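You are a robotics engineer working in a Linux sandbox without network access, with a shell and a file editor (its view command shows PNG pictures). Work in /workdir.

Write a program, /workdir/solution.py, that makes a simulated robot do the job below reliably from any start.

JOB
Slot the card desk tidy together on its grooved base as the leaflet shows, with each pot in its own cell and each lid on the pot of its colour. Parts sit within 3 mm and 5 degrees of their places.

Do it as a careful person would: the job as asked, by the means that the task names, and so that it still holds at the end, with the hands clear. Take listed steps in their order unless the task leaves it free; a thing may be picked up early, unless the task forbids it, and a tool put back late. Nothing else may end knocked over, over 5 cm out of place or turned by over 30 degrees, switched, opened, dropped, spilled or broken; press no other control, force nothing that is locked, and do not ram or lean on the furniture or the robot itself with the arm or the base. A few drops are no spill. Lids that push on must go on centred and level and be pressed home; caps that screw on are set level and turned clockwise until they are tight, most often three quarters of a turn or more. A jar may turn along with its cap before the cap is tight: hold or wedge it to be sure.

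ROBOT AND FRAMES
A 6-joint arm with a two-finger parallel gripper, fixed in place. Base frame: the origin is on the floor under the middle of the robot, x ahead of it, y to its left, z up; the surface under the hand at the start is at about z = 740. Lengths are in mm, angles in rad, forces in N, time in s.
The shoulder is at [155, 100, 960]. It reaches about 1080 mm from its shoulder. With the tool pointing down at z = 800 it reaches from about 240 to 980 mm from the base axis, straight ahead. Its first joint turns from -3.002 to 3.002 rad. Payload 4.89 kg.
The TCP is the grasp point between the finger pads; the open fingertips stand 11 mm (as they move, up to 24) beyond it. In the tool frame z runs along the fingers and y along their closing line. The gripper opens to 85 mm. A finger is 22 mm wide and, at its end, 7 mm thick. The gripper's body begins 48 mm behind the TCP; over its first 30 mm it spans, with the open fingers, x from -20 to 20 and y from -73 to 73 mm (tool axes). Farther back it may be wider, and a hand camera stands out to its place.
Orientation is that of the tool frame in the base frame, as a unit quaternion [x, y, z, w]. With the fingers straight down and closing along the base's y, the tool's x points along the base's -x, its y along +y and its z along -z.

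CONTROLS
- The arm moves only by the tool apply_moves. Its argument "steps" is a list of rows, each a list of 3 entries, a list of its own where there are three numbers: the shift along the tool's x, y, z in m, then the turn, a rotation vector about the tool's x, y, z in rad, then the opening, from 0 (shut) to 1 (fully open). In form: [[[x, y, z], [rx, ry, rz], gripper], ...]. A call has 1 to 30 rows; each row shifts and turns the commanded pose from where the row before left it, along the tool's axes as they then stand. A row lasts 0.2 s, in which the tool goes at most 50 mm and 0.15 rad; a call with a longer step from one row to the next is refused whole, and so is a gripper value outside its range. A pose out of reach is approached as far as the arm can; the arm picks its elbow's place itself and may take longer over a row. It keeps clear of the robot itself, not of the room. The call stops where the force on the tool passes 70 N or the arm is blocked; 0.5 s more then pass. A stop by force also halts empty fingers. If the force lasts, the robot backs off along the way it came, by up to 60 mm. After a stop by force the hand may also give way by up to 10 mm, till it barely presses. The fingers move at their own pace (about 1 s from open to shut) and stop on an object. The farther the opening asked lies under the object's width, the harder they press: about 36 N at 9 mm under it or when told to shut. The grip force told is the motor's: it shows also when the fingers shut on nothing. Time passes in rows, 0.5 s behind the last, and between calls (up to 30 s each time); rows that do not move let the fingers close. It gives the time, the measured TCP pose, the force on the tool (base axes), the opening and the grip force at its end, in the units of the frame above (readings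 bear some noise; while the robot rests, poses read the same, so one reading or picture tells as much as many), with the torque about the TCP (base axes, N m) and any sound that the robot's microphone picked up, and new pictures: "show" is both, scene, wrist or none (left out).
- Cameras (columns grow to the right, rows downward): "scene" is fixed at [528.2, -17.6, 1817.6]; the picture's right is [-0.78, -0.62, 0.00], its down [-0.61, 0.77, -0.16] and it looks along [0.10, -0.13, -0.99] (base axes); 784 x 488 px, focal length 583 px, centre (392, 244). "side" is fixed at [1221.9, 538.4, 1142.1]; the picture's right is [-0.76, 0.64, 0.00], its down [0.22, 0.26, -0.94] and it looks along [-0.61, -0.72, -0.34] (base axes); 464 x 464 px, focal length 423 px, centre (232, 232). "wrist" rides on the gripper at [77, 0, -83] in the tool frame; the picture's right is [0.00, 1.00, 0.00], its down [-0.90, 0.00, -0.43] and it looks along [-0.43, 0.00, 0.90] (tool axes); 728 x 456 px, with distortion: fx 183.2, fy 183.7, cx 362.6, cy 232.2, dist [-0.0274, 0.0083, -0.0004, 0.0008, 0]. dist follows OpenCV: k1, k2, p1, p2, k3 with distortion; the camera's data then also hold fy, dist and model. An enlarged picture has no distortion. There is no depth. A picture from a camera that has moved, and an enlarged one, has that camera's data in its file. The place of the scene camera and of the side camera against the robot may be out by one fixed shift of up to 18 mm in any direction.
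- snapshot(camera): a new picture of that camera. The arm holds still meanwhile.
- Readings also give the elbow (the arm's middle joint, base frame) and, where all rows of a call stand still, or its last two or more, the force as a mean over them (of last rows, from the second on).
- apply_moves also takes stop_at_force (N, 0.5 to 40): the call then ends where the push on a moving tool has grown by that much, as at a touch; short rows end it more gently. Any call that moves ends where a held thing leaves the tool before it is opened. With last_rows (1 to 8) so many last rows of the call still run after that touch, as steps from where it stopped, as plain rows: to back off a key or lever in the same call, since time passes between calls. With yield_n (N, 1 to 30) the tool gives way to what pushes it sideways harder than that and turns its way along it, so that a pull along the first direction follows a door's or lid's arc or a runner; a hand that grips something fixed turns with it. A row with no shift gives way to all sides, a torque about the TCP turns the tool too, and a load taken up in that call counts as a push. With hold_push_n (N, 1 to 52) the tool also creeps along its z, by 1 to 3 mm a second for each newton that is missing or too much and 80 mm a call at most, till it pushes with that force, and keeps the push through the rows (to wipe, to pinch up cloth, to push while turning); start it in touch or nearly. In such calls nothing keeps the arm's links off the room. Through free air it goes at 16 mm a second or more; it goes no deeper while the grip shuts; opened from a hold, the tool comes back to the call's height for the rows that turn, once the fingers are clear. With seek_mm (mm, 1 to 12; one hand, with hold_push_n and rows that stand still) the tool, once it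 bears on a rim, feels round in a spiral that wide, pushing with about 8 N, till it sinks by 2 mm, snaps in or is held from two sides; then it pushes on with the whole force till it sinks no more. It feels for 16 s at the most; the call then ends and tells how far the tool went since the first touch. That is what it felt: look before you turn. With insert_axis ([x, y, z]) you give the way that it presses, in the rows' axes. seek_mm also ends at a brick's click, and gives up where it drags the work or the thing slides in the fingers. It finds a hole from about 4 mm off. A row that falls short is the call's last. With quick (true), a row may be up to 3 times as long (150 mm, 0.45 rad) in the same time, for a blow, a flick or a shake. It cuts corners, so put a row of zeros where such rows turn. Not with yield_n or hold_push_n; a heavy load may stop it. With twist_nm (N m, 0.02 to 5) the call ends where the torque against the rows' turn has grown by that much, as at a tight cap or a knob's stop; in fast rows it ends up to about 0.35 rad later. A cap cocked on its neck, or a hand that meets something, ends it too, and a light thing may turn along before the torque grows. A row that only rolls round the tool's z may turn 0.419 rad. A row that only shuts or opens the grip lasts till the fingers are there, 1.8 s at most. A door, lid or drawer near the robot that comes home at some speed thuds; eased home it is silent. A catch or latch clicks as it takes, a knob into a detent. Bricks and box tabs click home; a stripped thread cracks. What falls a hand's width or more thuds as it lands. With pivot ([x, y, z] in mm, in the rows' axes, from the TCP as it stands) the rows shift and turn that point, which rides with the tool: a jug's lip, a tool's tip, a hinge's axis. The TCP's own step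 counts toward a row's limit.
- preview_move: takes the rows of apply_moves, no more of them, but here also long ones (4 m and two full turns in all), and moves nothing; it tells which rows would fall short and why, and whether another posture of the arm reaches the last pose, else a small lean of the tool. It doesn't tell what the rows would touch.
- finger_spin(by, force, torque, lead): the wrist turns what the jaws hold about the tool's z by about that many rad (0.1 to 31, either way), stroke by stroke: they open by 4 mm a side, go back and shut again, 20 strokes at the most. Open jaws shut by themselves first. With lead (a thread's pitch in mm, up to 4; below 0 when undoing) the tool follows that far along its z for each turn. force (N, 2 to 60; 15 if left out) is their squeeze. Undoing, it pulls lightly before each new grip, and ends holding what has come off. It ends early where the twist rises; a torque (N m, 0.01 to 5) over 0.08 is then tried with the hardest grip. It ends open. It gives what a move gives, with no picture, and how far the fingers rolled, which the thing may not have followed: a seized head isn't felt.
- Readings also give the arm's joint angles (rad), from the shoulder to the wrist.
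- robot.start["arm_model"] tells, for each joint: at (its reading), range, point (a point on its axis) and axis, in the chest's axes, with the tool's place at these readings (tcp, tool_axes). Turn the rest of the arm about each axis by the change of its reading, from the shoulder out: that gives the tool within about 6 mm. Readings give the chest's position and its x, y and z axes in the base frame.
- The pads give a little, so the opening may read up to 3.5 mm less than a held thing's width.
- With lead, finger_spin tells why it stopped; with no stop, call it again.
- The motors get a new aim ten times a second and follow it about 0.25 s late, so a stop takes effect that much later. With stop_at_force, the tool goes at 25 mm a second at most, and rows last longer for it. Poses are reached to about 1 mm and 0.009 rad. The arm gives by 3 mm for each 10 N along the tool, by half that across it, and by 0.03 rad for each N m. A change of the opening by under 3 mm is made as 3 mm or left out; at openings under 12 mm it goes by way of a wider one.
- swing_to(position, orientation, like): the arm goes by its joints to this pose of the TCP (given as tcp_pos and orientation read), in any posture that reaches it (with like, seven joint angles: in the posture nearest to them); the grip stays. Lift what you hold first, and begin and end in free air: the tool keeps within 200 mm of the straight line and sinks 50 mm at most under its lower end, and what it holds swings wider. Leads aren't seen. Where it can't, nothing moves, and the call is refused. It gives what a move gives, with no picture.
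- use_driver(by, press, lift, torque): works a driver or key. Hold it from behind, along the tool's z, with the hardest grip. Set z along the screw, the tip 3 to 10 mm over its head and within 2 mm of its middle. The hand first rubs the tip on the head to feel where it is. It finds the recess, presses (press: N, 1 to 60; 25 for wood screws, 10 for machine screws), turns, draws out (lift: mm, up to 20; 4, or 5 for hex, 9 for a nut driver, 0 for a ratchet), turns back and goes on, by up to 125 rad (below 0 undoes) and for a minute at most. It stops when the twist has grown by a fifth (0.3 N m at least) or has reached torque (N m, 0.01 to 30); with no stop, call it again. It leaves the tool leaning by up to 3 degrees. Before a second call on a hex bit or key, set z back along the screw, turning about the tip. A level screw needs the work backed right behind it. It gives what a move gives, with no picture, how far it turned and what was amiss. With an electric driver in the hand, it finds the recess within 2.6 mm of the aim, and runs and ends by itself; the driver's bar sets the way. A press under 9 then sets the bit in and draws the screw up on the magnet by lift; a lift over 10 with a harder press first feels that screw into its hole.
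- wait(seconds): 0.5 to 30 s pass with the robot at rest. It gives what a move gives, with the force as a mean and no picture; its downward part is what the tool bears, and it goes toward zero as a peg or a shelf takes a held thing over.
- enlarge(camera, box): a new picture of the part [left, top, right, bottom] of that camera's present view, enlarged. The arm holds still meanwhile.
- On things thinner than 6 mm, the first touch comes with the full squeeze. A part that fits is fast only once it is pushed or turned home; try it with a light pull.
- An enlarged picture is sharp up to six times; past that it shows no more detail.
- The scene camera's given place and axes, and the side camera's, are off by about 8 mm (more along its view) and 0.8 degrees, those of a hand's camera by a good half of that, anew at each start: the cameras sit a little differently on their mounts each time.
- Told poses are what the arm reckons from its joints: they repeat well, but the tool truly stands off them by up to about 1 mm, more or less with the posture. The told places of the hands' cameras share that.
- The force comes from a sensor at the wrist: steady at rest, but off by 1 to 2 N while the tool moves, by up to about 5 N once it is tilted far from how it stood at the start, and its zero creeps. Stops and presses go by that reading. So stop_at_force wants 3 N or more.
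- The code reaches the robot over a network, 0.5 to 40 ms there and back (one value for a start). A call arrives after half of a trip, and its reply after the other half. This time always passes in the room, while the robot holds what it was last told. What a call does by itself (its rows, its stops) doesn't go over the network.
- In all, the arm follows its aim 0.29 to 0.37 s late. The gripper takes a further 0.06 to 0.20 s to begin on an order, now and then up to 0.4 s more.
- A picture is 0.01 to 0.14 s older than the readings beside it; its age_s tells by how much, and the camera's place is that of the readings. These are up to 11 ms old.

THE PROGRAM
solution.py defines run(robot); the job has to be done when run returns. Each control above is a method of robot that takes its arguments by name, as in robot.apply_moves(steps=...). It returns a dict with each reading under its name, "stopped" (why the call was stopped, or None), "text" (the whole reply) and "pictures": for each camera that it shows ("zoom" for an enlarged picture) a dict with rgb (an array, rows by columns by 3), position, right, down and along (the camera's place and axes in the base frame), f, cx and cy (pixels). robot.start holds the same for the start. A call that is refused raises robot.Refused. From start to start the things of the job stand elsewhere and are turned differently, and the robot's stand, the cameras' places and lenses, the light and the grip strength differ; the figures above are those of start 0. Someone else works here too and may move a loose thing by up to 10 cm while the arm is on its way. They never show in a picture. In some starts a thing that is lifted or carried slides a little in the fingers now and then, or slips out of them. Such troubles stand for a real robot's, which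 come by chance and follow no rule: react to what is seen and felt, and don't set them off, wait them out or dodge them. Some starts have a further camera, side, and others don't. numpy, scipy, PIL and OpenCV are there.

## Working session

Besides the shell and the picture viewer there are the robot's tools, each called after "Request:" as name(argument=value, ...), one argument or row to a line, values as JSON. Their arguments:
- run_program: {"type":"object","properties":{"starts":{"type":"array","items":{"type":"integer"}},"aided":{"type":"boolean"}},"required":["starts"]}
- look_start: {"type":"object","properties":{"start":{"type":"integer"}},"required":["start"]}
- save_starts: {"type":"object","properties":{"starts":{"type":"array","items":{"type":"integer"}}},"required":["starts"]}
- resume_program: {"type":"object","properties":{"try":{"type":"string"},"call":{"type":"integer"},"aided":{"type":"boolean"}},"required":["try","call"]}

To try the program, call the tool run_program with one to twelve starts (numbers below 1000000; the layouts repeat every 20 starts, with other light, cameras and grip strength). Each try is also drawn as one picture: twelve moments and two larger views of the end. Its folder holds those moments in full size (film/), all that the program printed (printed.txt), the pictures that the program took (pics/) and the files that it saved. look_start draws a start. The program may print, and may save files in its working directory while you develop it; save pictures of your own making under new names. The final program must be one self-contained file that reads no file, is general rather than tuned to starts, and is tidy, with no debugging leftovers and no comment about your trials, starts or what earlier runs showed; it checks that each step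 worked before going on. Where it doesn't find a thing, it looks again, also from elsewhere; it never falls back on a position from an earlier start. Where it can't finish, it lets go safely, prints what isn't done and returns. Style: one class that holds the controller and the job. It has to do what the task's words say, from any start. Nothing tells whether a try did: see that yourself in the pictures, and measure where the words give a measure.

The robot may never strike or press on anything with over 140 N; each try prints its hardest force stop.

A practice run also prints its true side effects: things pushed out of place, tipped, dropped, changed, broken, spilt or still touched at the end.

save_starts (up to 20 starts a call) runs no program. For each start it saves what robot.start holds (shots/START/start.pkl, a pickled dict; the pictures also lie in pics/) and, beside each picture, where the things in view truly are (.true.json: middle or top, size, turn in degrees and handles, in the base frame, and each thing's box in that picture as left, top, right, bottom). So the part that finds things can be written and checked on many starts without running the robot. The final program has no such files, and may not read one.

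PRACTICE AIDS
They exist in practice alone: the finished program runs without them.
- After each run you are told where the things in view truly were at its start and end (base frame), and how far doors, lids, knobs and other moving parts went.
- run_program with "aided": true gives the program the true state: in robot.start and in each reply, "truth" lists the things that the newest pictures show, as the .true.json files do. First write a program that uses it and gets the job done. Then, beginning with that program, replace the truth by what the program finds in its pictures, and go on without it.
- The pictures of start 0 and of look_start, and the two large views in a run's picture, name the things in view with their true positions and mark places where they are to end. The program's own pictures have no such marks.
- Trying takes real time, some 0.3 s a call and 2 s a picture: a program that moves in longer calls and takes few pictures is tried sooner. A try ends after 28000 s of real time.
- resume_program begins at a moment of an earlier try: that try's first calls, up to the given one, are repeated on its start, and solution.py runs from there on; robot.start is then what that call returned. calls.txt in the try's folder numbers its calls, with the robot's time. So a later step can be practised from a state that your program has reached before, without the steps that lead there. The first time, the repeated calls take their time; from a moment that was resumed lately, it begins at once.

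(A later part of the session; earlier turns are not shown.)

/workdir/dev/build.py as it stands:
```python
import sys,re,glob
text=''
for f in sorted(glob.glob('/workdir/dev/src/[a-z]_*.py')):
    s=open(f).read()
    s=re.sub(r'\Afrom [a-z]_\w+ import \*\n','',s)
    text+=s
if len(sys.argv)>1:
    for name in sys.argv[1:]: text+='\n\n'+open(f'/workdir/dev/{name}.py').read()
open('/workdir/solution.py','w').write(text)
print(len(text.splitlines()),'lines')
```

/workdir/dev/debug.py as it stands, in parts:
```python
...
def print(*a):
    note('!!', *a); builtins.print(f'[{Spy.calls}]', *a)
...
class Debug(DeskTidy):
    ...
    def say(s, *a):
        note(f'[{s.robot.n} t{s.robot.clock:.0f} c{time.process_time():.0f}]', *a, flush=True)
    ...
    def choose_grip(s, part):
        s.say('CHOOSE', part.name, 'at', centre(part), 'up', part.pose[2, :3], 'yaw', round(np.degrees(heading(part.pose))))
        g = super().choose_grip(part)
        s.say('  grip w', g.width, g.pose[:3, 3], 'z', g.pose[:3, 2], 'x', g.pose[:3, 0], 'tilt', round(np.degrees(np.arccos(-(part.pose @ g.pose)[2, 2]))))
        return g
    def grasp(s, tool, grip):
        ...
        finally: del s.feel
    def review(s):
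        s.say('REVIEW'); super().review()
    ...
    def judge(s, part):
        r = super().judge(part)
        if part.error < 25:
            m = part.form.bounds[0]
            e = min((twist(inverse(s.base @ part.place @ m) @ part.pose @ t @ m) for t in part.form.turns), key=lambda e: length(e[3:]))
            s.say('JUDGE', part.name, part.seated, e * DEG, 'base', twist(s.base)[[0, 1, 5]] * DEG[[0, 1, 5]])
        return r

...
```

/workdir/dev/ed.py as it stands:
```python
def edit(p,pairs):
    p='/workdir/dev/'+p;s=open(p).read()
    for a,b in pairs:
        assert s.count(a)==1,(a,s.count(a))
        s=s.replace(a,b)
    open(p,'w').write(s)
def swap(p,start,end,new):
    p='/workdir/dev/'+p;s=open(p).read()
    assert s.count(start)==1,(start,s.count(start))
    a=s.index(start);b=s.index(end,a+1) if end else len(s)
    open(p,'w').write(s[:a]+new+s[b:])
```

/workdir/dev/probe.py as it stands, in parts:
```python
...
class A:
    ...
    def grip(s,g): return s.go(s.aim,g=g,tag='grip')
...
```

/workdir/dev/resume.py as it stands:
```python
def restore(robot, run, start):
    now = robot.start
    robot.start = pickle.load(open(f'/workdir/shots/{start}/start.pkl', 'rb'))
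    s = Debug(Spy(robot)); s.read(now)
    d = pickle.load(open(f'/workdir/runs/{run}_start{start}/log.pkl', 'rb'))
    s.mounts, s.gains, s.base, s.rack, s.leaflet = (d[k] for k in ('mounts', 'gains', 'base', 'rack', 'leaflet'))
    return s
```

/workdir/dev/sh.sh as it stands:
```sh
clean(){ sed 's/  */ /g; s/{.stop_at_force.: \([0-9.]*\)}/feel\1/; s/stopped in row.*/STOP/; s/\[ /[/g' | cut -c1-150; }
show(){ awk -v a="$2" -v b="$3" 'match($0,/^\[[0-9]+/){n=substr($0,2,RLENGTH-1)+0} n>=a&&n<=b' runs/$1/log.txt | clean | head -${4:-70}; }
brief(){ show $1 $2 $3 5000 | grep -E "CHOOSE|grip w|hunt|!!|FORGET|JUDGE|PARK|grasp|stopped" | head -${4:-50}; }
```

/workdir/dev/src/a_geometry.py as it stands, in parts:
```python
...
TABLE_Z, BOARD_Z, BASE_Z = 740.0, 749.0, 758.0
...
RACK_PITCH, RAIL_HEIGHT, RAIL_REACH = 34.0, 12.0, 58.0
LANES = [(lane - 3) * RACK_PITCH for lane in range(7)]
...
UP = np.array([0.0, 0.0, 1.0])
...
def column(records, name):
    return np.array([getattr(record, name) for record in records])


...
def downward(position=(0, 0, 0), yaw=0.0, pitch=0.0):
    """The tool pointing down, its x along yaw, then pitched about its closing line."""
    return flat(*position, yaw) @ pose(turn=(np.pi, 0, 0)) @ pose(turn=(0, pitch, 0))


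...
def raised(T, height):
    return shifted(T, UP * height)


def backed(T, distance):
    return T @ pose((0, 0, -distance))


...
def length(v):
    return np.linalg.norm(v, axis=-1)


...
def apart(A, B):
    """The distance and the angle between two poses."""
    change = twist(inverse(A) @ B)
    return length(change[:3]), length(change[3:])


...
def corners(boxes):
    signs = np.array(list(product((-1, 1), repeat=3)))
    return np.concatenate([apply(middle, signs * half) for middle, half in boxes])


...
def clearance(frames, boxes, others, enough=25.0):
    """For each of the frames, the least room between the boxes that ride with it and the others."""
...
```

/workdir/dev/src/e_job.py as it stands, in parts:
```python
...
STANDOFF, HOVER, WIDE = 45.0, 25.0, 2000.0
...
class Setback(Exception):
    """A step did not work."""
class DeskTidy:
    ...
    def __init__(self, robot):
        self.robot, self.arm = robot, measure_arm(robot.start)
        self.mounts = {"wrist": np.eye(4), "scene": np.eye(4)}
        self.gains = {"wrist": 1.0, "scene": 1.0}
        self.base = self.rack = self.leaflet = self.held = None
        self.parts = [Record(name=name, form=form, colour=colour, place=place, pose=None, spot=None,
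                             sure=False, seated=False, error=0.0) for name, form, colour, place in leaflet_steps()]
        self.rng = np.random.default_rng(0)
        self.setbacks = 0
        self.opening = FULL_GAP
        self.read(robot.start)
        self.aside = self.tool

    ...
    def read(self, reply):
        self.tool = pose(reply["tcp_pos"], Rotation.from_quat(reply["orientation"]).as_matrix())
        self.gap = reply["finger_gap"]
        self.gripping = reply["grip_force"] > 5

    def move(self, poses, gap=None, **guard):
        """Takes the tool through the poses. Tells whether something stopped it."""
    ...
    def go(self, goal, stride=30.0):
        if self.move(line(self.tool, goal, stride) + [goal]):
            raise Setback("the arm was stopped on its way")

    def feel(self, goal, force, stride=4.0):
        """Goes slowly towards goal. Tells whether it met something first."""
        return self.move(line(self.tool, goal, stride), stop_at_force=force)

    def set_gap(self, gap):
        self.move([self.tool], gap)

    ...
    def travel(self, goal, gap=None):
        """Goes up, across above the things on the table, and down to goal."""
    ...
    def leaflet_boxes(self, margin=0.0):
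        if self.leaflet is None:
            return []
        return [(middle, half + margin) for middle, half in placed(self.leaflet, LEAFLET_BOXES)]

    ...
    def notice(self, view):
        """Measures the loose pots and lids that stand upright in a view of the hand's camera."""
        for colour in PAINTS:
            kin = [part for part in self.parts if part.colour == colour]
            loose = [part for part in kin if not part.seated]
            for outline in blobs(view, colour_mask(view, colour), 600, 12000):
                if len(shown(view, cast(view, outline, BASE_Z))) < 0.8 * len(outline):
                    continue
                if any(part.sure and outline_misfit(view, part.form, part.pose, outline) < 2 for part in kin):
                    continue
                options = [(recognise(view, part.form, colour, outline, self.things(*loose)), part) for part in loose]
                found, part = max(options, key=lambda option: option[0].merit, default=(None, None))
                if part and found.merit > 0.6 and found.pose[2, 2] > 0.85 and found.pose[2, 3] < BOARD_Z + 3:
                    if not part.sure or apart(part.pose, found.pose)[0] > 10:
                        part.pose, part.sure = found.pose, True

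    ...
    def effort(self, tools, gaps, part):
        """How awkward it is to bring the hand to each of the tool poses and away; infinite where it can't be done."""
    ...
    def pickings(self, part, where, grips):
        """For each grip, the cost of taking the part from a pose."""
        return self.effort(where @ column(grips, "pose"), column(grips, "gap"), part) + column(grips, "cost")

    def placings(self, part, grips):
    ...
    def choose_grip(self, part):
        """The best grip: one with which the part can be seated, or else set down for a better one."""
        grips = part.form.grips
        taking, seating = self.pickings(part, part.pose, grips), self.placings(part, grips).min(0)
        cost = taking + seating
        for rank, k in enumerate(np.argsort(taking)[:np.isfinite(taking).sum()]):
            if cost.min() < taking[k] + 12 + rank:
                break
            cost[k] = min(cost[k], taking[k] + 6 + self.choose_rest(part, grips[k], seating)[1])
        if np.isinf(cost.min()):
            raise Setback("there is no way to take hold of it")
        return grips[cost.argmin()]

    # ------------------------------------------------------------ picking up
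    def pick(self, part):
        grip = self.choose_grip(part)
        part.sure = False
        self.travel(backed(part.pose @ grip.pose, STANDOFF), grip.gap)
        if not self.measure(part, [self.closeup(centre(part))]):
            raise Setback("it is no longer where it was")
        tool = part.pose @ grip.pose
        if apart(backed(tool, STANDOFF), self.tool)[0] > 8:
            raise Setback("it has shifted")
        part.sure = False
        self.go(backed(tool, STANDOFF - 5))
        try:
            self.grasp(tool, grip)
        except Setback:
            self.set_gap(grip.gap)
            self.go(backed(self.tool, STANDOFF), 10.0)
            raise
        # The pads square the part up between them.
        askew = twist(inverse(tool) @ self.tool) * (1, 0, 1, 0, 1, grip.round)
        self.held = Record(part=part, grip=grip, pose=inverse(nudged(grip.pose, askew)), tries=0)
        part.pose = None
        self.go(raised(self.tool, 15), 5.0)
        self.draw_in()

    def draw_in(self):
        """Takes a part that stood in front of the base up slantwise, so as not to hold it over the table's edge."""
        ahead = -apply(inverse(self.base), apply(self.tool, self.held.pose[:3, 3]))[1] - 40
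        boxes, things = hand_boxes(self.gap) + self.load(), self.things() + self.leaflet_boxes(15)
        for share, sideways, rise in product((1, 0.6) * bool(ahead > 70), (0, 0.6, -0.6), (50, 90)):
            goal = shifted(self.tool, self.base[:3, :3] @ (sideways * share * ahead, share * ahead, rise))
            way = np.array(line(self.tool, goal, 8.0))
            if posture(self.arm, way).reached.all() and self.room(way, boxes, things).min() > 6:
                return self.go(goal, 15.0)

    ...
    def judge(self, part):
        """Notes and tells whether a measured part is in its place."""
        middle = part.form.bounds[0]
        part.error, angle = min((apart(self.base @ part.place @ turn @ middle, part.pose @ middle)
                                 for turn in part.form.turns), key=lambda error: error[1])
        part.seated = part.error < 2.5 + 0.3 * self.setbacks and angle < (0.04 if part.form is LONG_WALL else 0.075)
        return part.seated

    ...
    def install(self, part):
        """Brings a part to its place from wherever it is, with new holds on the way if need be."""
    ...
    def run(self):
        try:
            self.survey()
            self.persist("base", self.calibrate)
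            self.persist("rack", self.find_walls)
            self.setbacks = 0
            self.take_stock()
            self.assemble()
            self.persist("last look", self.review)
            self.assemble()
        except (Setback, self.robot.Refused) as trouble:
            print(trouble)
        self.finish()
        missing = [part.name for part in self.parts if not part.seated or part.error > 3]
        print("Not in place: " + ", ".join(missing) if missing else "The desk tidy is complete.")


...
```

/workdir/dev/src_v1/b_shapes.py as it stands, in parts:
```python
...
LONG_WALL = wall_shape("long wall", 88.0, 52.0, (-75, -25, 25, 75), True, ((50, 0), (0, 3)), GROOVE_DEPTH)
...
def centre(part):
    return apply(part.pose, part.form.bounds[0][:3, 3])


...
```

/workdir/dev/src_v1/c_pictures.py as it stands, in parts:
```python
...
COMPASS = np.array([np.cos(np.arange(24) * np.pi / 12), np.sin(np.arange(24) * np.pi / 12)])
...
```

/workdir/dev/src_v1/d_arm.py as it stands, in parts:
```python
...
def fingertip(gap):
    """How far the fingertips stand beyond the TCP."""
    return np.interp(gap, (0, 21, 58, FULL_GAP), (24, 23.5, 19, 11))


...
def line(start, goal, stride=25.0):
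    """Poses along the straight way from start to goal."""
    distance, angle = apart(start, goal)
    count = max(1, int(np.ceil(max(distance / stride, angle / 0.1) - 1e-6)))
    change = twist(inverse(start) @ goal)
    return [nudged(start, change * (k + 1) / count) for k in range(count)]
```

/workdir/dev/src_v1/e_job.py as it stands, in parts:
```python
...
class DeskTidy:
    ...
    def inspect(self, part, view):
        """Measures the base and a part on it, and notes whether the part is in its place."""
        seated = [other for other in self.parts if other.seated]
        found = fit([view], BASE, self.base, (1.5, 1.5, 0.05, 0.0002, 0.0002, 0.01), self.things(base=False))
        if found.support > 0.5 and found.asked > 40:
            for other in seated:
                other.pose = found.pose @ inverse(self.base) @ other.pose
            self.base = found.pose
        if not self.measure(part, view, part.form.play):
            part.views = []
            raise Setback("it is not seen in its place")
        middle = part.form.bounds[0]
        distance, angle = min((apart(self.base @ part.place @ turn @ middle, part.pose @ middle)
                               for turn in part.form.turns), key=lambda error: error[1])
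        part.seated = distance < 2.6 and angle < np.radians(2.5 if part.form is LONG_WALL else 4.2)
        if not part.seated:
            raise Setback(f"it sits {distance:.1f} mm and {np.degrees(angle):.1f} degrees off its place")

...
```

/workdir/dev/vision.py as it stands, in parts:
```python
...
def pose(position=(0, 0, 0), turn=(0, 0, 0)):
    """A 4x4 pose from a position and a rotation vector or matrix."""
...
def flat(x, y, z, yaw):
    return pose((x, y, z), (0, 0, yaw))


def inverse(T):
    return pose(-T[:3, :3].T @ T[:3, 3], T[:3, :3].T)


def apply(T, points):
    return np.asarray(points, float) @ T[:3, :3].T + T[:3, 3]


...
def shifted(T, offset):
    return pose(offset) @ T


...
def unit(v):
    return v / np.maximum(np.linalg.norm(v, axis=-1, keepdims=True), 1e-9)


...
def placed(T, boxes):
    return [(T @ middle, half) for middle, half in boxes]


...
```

Request:
run_program(
  starts=[0,1,2,3],
  aided=true,
)

```text
start 0: the program ran to its end; ended at 182 s after 86 calls; force stops 0; side effects: none; picture: runs/027_start0/film.png
truly, at the start (base frame, mm): grooved base middle [794.0, -120.0, 749.0], turned -128.0 degrees; long card wall middle [989.0, 32.0, 775.0], turned -135.0 degrees; long card wall middle [1013.0, 8.0, 775.0], turned -135.0 degrees; long card wall middle [1037.0, -16.0, 775.0], turned -135.0 degrees; short card wall middle [893.0, 128.0, 770.0], turned -135.0 degrees; short card wall middle [917.0, 104.0, 770.0], turned -135.0 degrees; short card wall middle [941.0, 80.0, 770.0], turned -135.0 degrees; short card wall middle [965.0, 56.0, 770.0], turned -135.0 degrees; teal card pot middle [765.0, -357.0, 790.0], turned -61.0 degrees; orange card pot middle [533.0, -127.0, 779.0], turned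 -12.0 degrees; blue card pot middle [610.0, -299.0, 778.0], turned -134.0 degrees; blue card lid middle [734.0, -515.0, 753.0], turned 92.0 degrees; red card pot middle [396.0, -479.0, 769.0], turned -3.0 degrees; red card lid middle [347.0, -370.0, 753.0], turned 134.0 degrees; yellow card pot middle [650.0, -61.0, 769.0], turned -167.0 degrees; yellow card lid middle [469.0, -239.0, 757.0], turned -17.0 degrees
truly, at the end (base frame, mm): grooved base middle [794.0, -120.0, 749.0], turned -128.0 degrees; long card wall middle [860.0, -179.0, 752.0], turned -128.0 degrees; long card wall middle [1013.0, 8.0, 775.0], turned -135.0 degrees; long card wall middle [1037.0, -16.0, 775.0], turned -135.0 degrees; short card wall middle [893.0, 128.0, 770.0], turned -135.0 degrees; short card wall middle [917.0, 104.0, 770.0], turned -135.0 degrees; short card wall middle [941.0, 80.0, 770.0], turned -135.0 degrees; short card wall middle [965.0, 56.0, 770.0], turned -135.0 degrees; teal card pot middle [765.0, -357.0, 790.0], turned -61.0 degrees; orange card pot middle [533.0, -127.0, 779.0], turned -12.0 degrees; blue card pot middle [610.0, -299.0, 778.0], turned -134.0 degrees; blue card lid middle [734.0, -515.0, 753.0], turned 92.0 degrees; red card pot middle [396.0, -479.0, 769.0], turned -3.0 degrees; red card lid middle [347.0, -370.0, 753.0], turned 134.0 degrees; yellow card pot middle [650.0, -61.0, 769.0], turned -167.0 degrees; yellow card lid middle [469.0, -239.0, 757.0], turned -17.0 degrees
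[41] (let go: hover)
[43] back long wall: it slipped out of the fingers
[54] back long wall: there is no way to take hold of it
[54] back long wall: there is no way to take hold of it
[64] back long wall: there is no way to take hold of it
[64] back long wall: there is no way to take hold of it
[64] back long wall: there is no way to take hold of it
[64] back long wall: there is no way to take hold of it
[74] back long wall: there is no way to take hold of it
[74] back long wall: there is no way to take hold of it
[74] back long wall: there is no way to take hold of it
[74] back long wall: there is no way to take hold of it
[85] back long wall: there is no way to take hold of it
[85] gave up on the back long wall
[86] Not in place: back long wall, middle long wall, front long wall, short wall 1, short wall 2, short wall 3, short wall 4, blue pot, orange pot, teal pot, green pot, yellow pot, red pot, green lid, yellow lid, red lid, blue lid

start 1: the program ran to its end; ended at 1008 s after 576 calls; force stops 0; side effects: none; picture: runs/027_start1/film.png
truly, at the start (base frame, mm): grooved base middle [482.0, -495.0, 749.0], turned 176.0 degrees; long card wall middle [722.0, -527.0, 775.0], turned 180.0 degrees; long card wall middle [722.0, -561.0, 775.0], turned 180.0 degrees; long card wall middle [722.0, -595.0, 775.0], turned 180.0 degrees; short card wall middle [722.0, -391.0, 770.0], turned 180.0 degrees; short card wall middle [722.0, -425.0, 770.0], turned 180.0 degrees; short card wall middle [722.0, -459.0, 770.0], turned 180.0 degrees; short card wall middle [722.0, -493.0, 770.0], turned 180.0 degrees; teal card pot middle [392.0, -335.0, 786.0], turned -148.0 degrees; orange card pot middle [290.0, -381.0, 788.0], turned 78.0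 degrees; blue card pot middle [220.0, -493.0, 778.0], turned -179.0 degrees; blue card lid middle [26.0, -367.0, 759.0], turned 118.0 degrees; red card pot middle [172.0, -689.0, 769.0], turned 61.0 degrees; red card lid middle [75.0, -563.0, 762.0], turned -121.0 degrees; yellow card pot middle [534.0, -354.0, 769.0], turned 28.0 degrees; yellow card lid middle [202.0, -300.0, 753.0], turned 122.0 degrees
truly, at the end (base frame, mm): grooved base middle [484.0, -495.0, 749.0], turned 176.0 degrees; long card wall middle [481.0, -545.0, 774.0], turned 176.0 degrees; long card wall middle [484.0, -495.0, 774.0], turned -4.0 degrees; long card wall middle [488.0, -445.0, 774.0], turned 176.0 degrees; short card wall middle [559.0, -500.0, 779.0], turned -94.0 degrees; short card wall middle [509.0, -497.0, 779.0], turned -94.0 degrees; short card wall middle [460.0, -493.0, 779.0], turned -94.0 degrees; short card wall middle [409.0, -490.0, 779.0], turned -94.0 degrees; teal card pot middle [533.0, -523.0, 804.0], turned -4.0 degrees; orange card pot middle [482.0, -520.0, 797.0], turned 176.0 degrees; blue card pot middle [433.0, -517.0, 787.0], turned 176.0 degrees; blue card lid middle [433.0, -516.0, 823.0], turned -4.0 degrees; red card pot middle [535.0, -475.0, 787.0], turned -4.0 degrees; red card lid middle [535.0, -475.0, 823.0], turned 86.0 degrees; yellow card pot middle [486.0, -469.0, 787.0], turned -4.0 degrees; yellow card lid middle [487.0, -469.0, 823.0], turned -4.0 degrees
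[79] (let go: way)
[81] middle long wall: it slipped out of the fingers
[140] (let go: hover)
[142] front long wall: it slipped out of the fingers
[190] (let go: way)
[192] short wall 1: it slipped out of the fingers
[260] (let go: hover)
[262] short wall 4: it slipped out of the fingers
[356] (let go: hover)
[358] green pot: it slipped out of the fingers
[523] red lid: it is not seen in its place
[576] The desk tidy is complete.

start 2: the program ran to its end; ended at 1181 s after 641 calls; force stops 0; side effects: none; picture: runs/027_start2/film.png
truly, at the start (base frame, mm): grooved base middle [746.0, -8.0, 749.0], turned -135.0 degrees; long card wall middle [949.0, 130.0, 775.0], turned -137.0 degrees; long card wall middle [973.0, 105.0, 775.0], turned -137.0 degrees; long card wall middle [996.0, 80.0, 775.0], turned -137.0 degrees; short card wall middle [857.0, 230.0, 770.0], turned -137.0 degrees; short card wall middle [880.0, 205.0, 770.0], turned -137.0 degrees; short card wall middle [903.0, 180.0, 770.0], turned -137.0 degrees; short card wall middle [926.0, 155.0, 770.0], turned -137.0 degrees; teal card pot middle [302.0, -232.0, 786.0], turned -41.0 degrees; orange card pot middle [806.0, -146.0, 779.0], turned 114.0 degrees; blue card pot middle [579.0, -190.0, 778.0], turned -136.0 degrees; blue card lid middle [708.0, 150.0, 753.0], turned -92.0 degrees; red card pot middle [409.0, -79.0, 769.0], turned 164.0 degrees; red card lid middle [626.0, -332.0, 758.0], turned -94.0 degrees; yellow card pot middle [578.0, 54.0, 769.0], turned -3.0 degrees; yellow card lid middle [692.0, -199.0, 762.0], turned -2.0 degrees
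truly, at the end (base frame, mm): grooved base middle [743.0, -9.0, 749.0], turned -135.0 degrees; long card wall middle [779.0, -45.0, 774.0], turned -135.0 degrees; long card wall middle [744.0, -9.0, 774.0], turned -135.0 degrees; long card wall middle [708.0, 26.0, 774.0], turned -135.0 degrees; short card wall middle [797.0, 44.0, 779.0], turned -45.0 degrees; short card wall middle [762.0, 9.0, 779.0], turned -45.0 degrees; short card wall middle [727.0, -27.0, 779.0], turned 135.0 degrees; short card wall middle [691.0, -63.0, 779.0], turned -45.0 degrees; teal card pot middle [796.0, 9.0, 804.0], turned -45.0 degrees; orange card pot middle [761.0, -27.0, 797.0], turned 135.0 degrees; blue card pot middle [726.0, -62.0, 787.0], turned 42.0 degrees; blue card lid middle [727.0, -62.0, 823.0], turned -138.0 degrees; red card pot middle [762.0, 44.0, 787.0], turned 136.0 degrees; red card lid middle [761.0, 44.0, 823.0], turned -135.0 degrees; yellow card pot middle [727.0, 8.0, 787.0], turned 45.0 degrees; yellow card lid middle [727.0, 8.0, 823.0], turned -45.0 degrees
[126] (let go: way)
[128] short wall 1: it slipped out of the fingers
[169] short wall 1: it needs another hold
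[235] (let go: way)
[237] short wall 3: it slipped out of the fingers
[321] (let go: way)
[323] orange pot: it slipped out of the fingers
[364] (let go: way)
[366] teal pot: it slipped out of the fingers
[460] (let go: way)
[462] red pot: it slipped out of the fingers
[559] (let go: hover)
[561] red lid: it slipped out of the fingers
[584] (let go: hover)
[586] blue lid: it slipped out of the fingers
[641] The desk tidy is complete.

start 3: the program ran to its end; ended at 951 s after 443 calls; force stops 0; side effects: none; picture: runs/027_start3/film.png
truly, at the start (base frame, mm): grooved base middle [643.0, -117.0, 749.0], turned -138.0 degrees; long card wall middle [841.0, 20.0, 775.0], turned -138.0 degrees; long card wall middle [863.0, -5.0, 775.0], turned -138.0 degrees; long card wall middle [886.0, -31.0, 775.0], turned -138.0 degrees; short card wall middle [750.0, 121.0, 770.0], turned -138.0 degrees; short card wall middle [773.0, 96.0, 770.0], turned -138.0 degrees; short card wall middle [795.0, 71.0, 770.0], turned -138.0 degrees; short card wall middle [818.0, 45.0, 770.0], turned -138.0 degrees; teal card pot middle [373.0, -325.0, 795.0], turned -19.0 degrees; orange card pot middle [708.0, -276.0, 779.0], turned -50.0 degrees; blue card pot middle [469.0, -299.0, 778.0], turned -134.0 degrees; blue card lid middle [480.0, -193.0, 762.0], turned 88.0 degrees; red card pot middle [346.0, -470.0, 775.0], turned 154.0 degrees; red card lid middle [576.0, 11.0, 753.0], turned 141.0 degrees; yellow card pot middle [588.0, -531.0, 769.0], turned -88.0 degrees; yellow card lid middle [342.0, -218.0, 754.0], turned -88.0 degrees
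truly, at the end (base frame, mm): grooved base middle [642.0, -117.0, 749.0], turned -138.0 degrees; long card wall middle [676.0, -154.0, 774.0], turned 42.0 degrees; long card wall middle [643.0, -117.0, 774.0], turned -138.0 degrees; long card wall middle [609.0, -80.0, 774.0], turned -138.0 degrees; short card wall middle [707.0, 125.0, 747.0], turned -138.0 degrees; short card wall middle [773.0, 95.0, 770.0], turned -138.0 degrees; short card wall middle [796.0, 70.0, 770.0], turned -138.0 degrees; short card wall middle [819.0, 45.0, 770.0], turned -138.0 degrees; teal card pot middle [373.0, -325.0, 795.0], turned -19.0 degrees; orange card pot middle [708.0, -276.0, 779.0], turned -50.0 degrees; blue card pot middle [469.0, -299.0, 778.0], turned -134.0 degrees; blue card lid middle [480.0, -193.0, 762.0], turned 88.0 degrees; red card pot middle [346.0, -470.0, 775.0], turned 154.0 degrees; red card lid middle [576.0, 11.0, 753.0], turned 141.0 degrees; yellow card pot middle [588.0, -531.0, 769.0], turned -88.0 degrees; yellow card lid middle [342.0, -218.0, 754.0], turned -88.0 degrees
[47] (let go: way)
[49] back long wall: it slipped out of the fingers
[155] (let go: way)
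[157] short wall 1: it slipped out of the fingers
[178] short wall 1: the fingers missed it
[201] short wall 1: the fingers missed it
[235] short wall 1: the fingers missed it
[257] short wall 1: the fingers missed it
[279] short wall 1: the fingers missed it
[301] short wall 1: the fingers missed it
[335] short wall 1: it slipped out of the fingers
[357] short wall 1: the fingers missed it
[379] short wall 1: the fingers missed it
[403] short wall 1: the fingers missed it
[441] short wall 1: the fingers missed it
[441] gave up on the short wall 1
[443] Not in place: short wall 1, short wall 2, short wall 3, short wall 4, blue pot, orange pot, teal pot, green pot, yellow pot, red pot, green lid, yellow lid, red lid, blue lid
```

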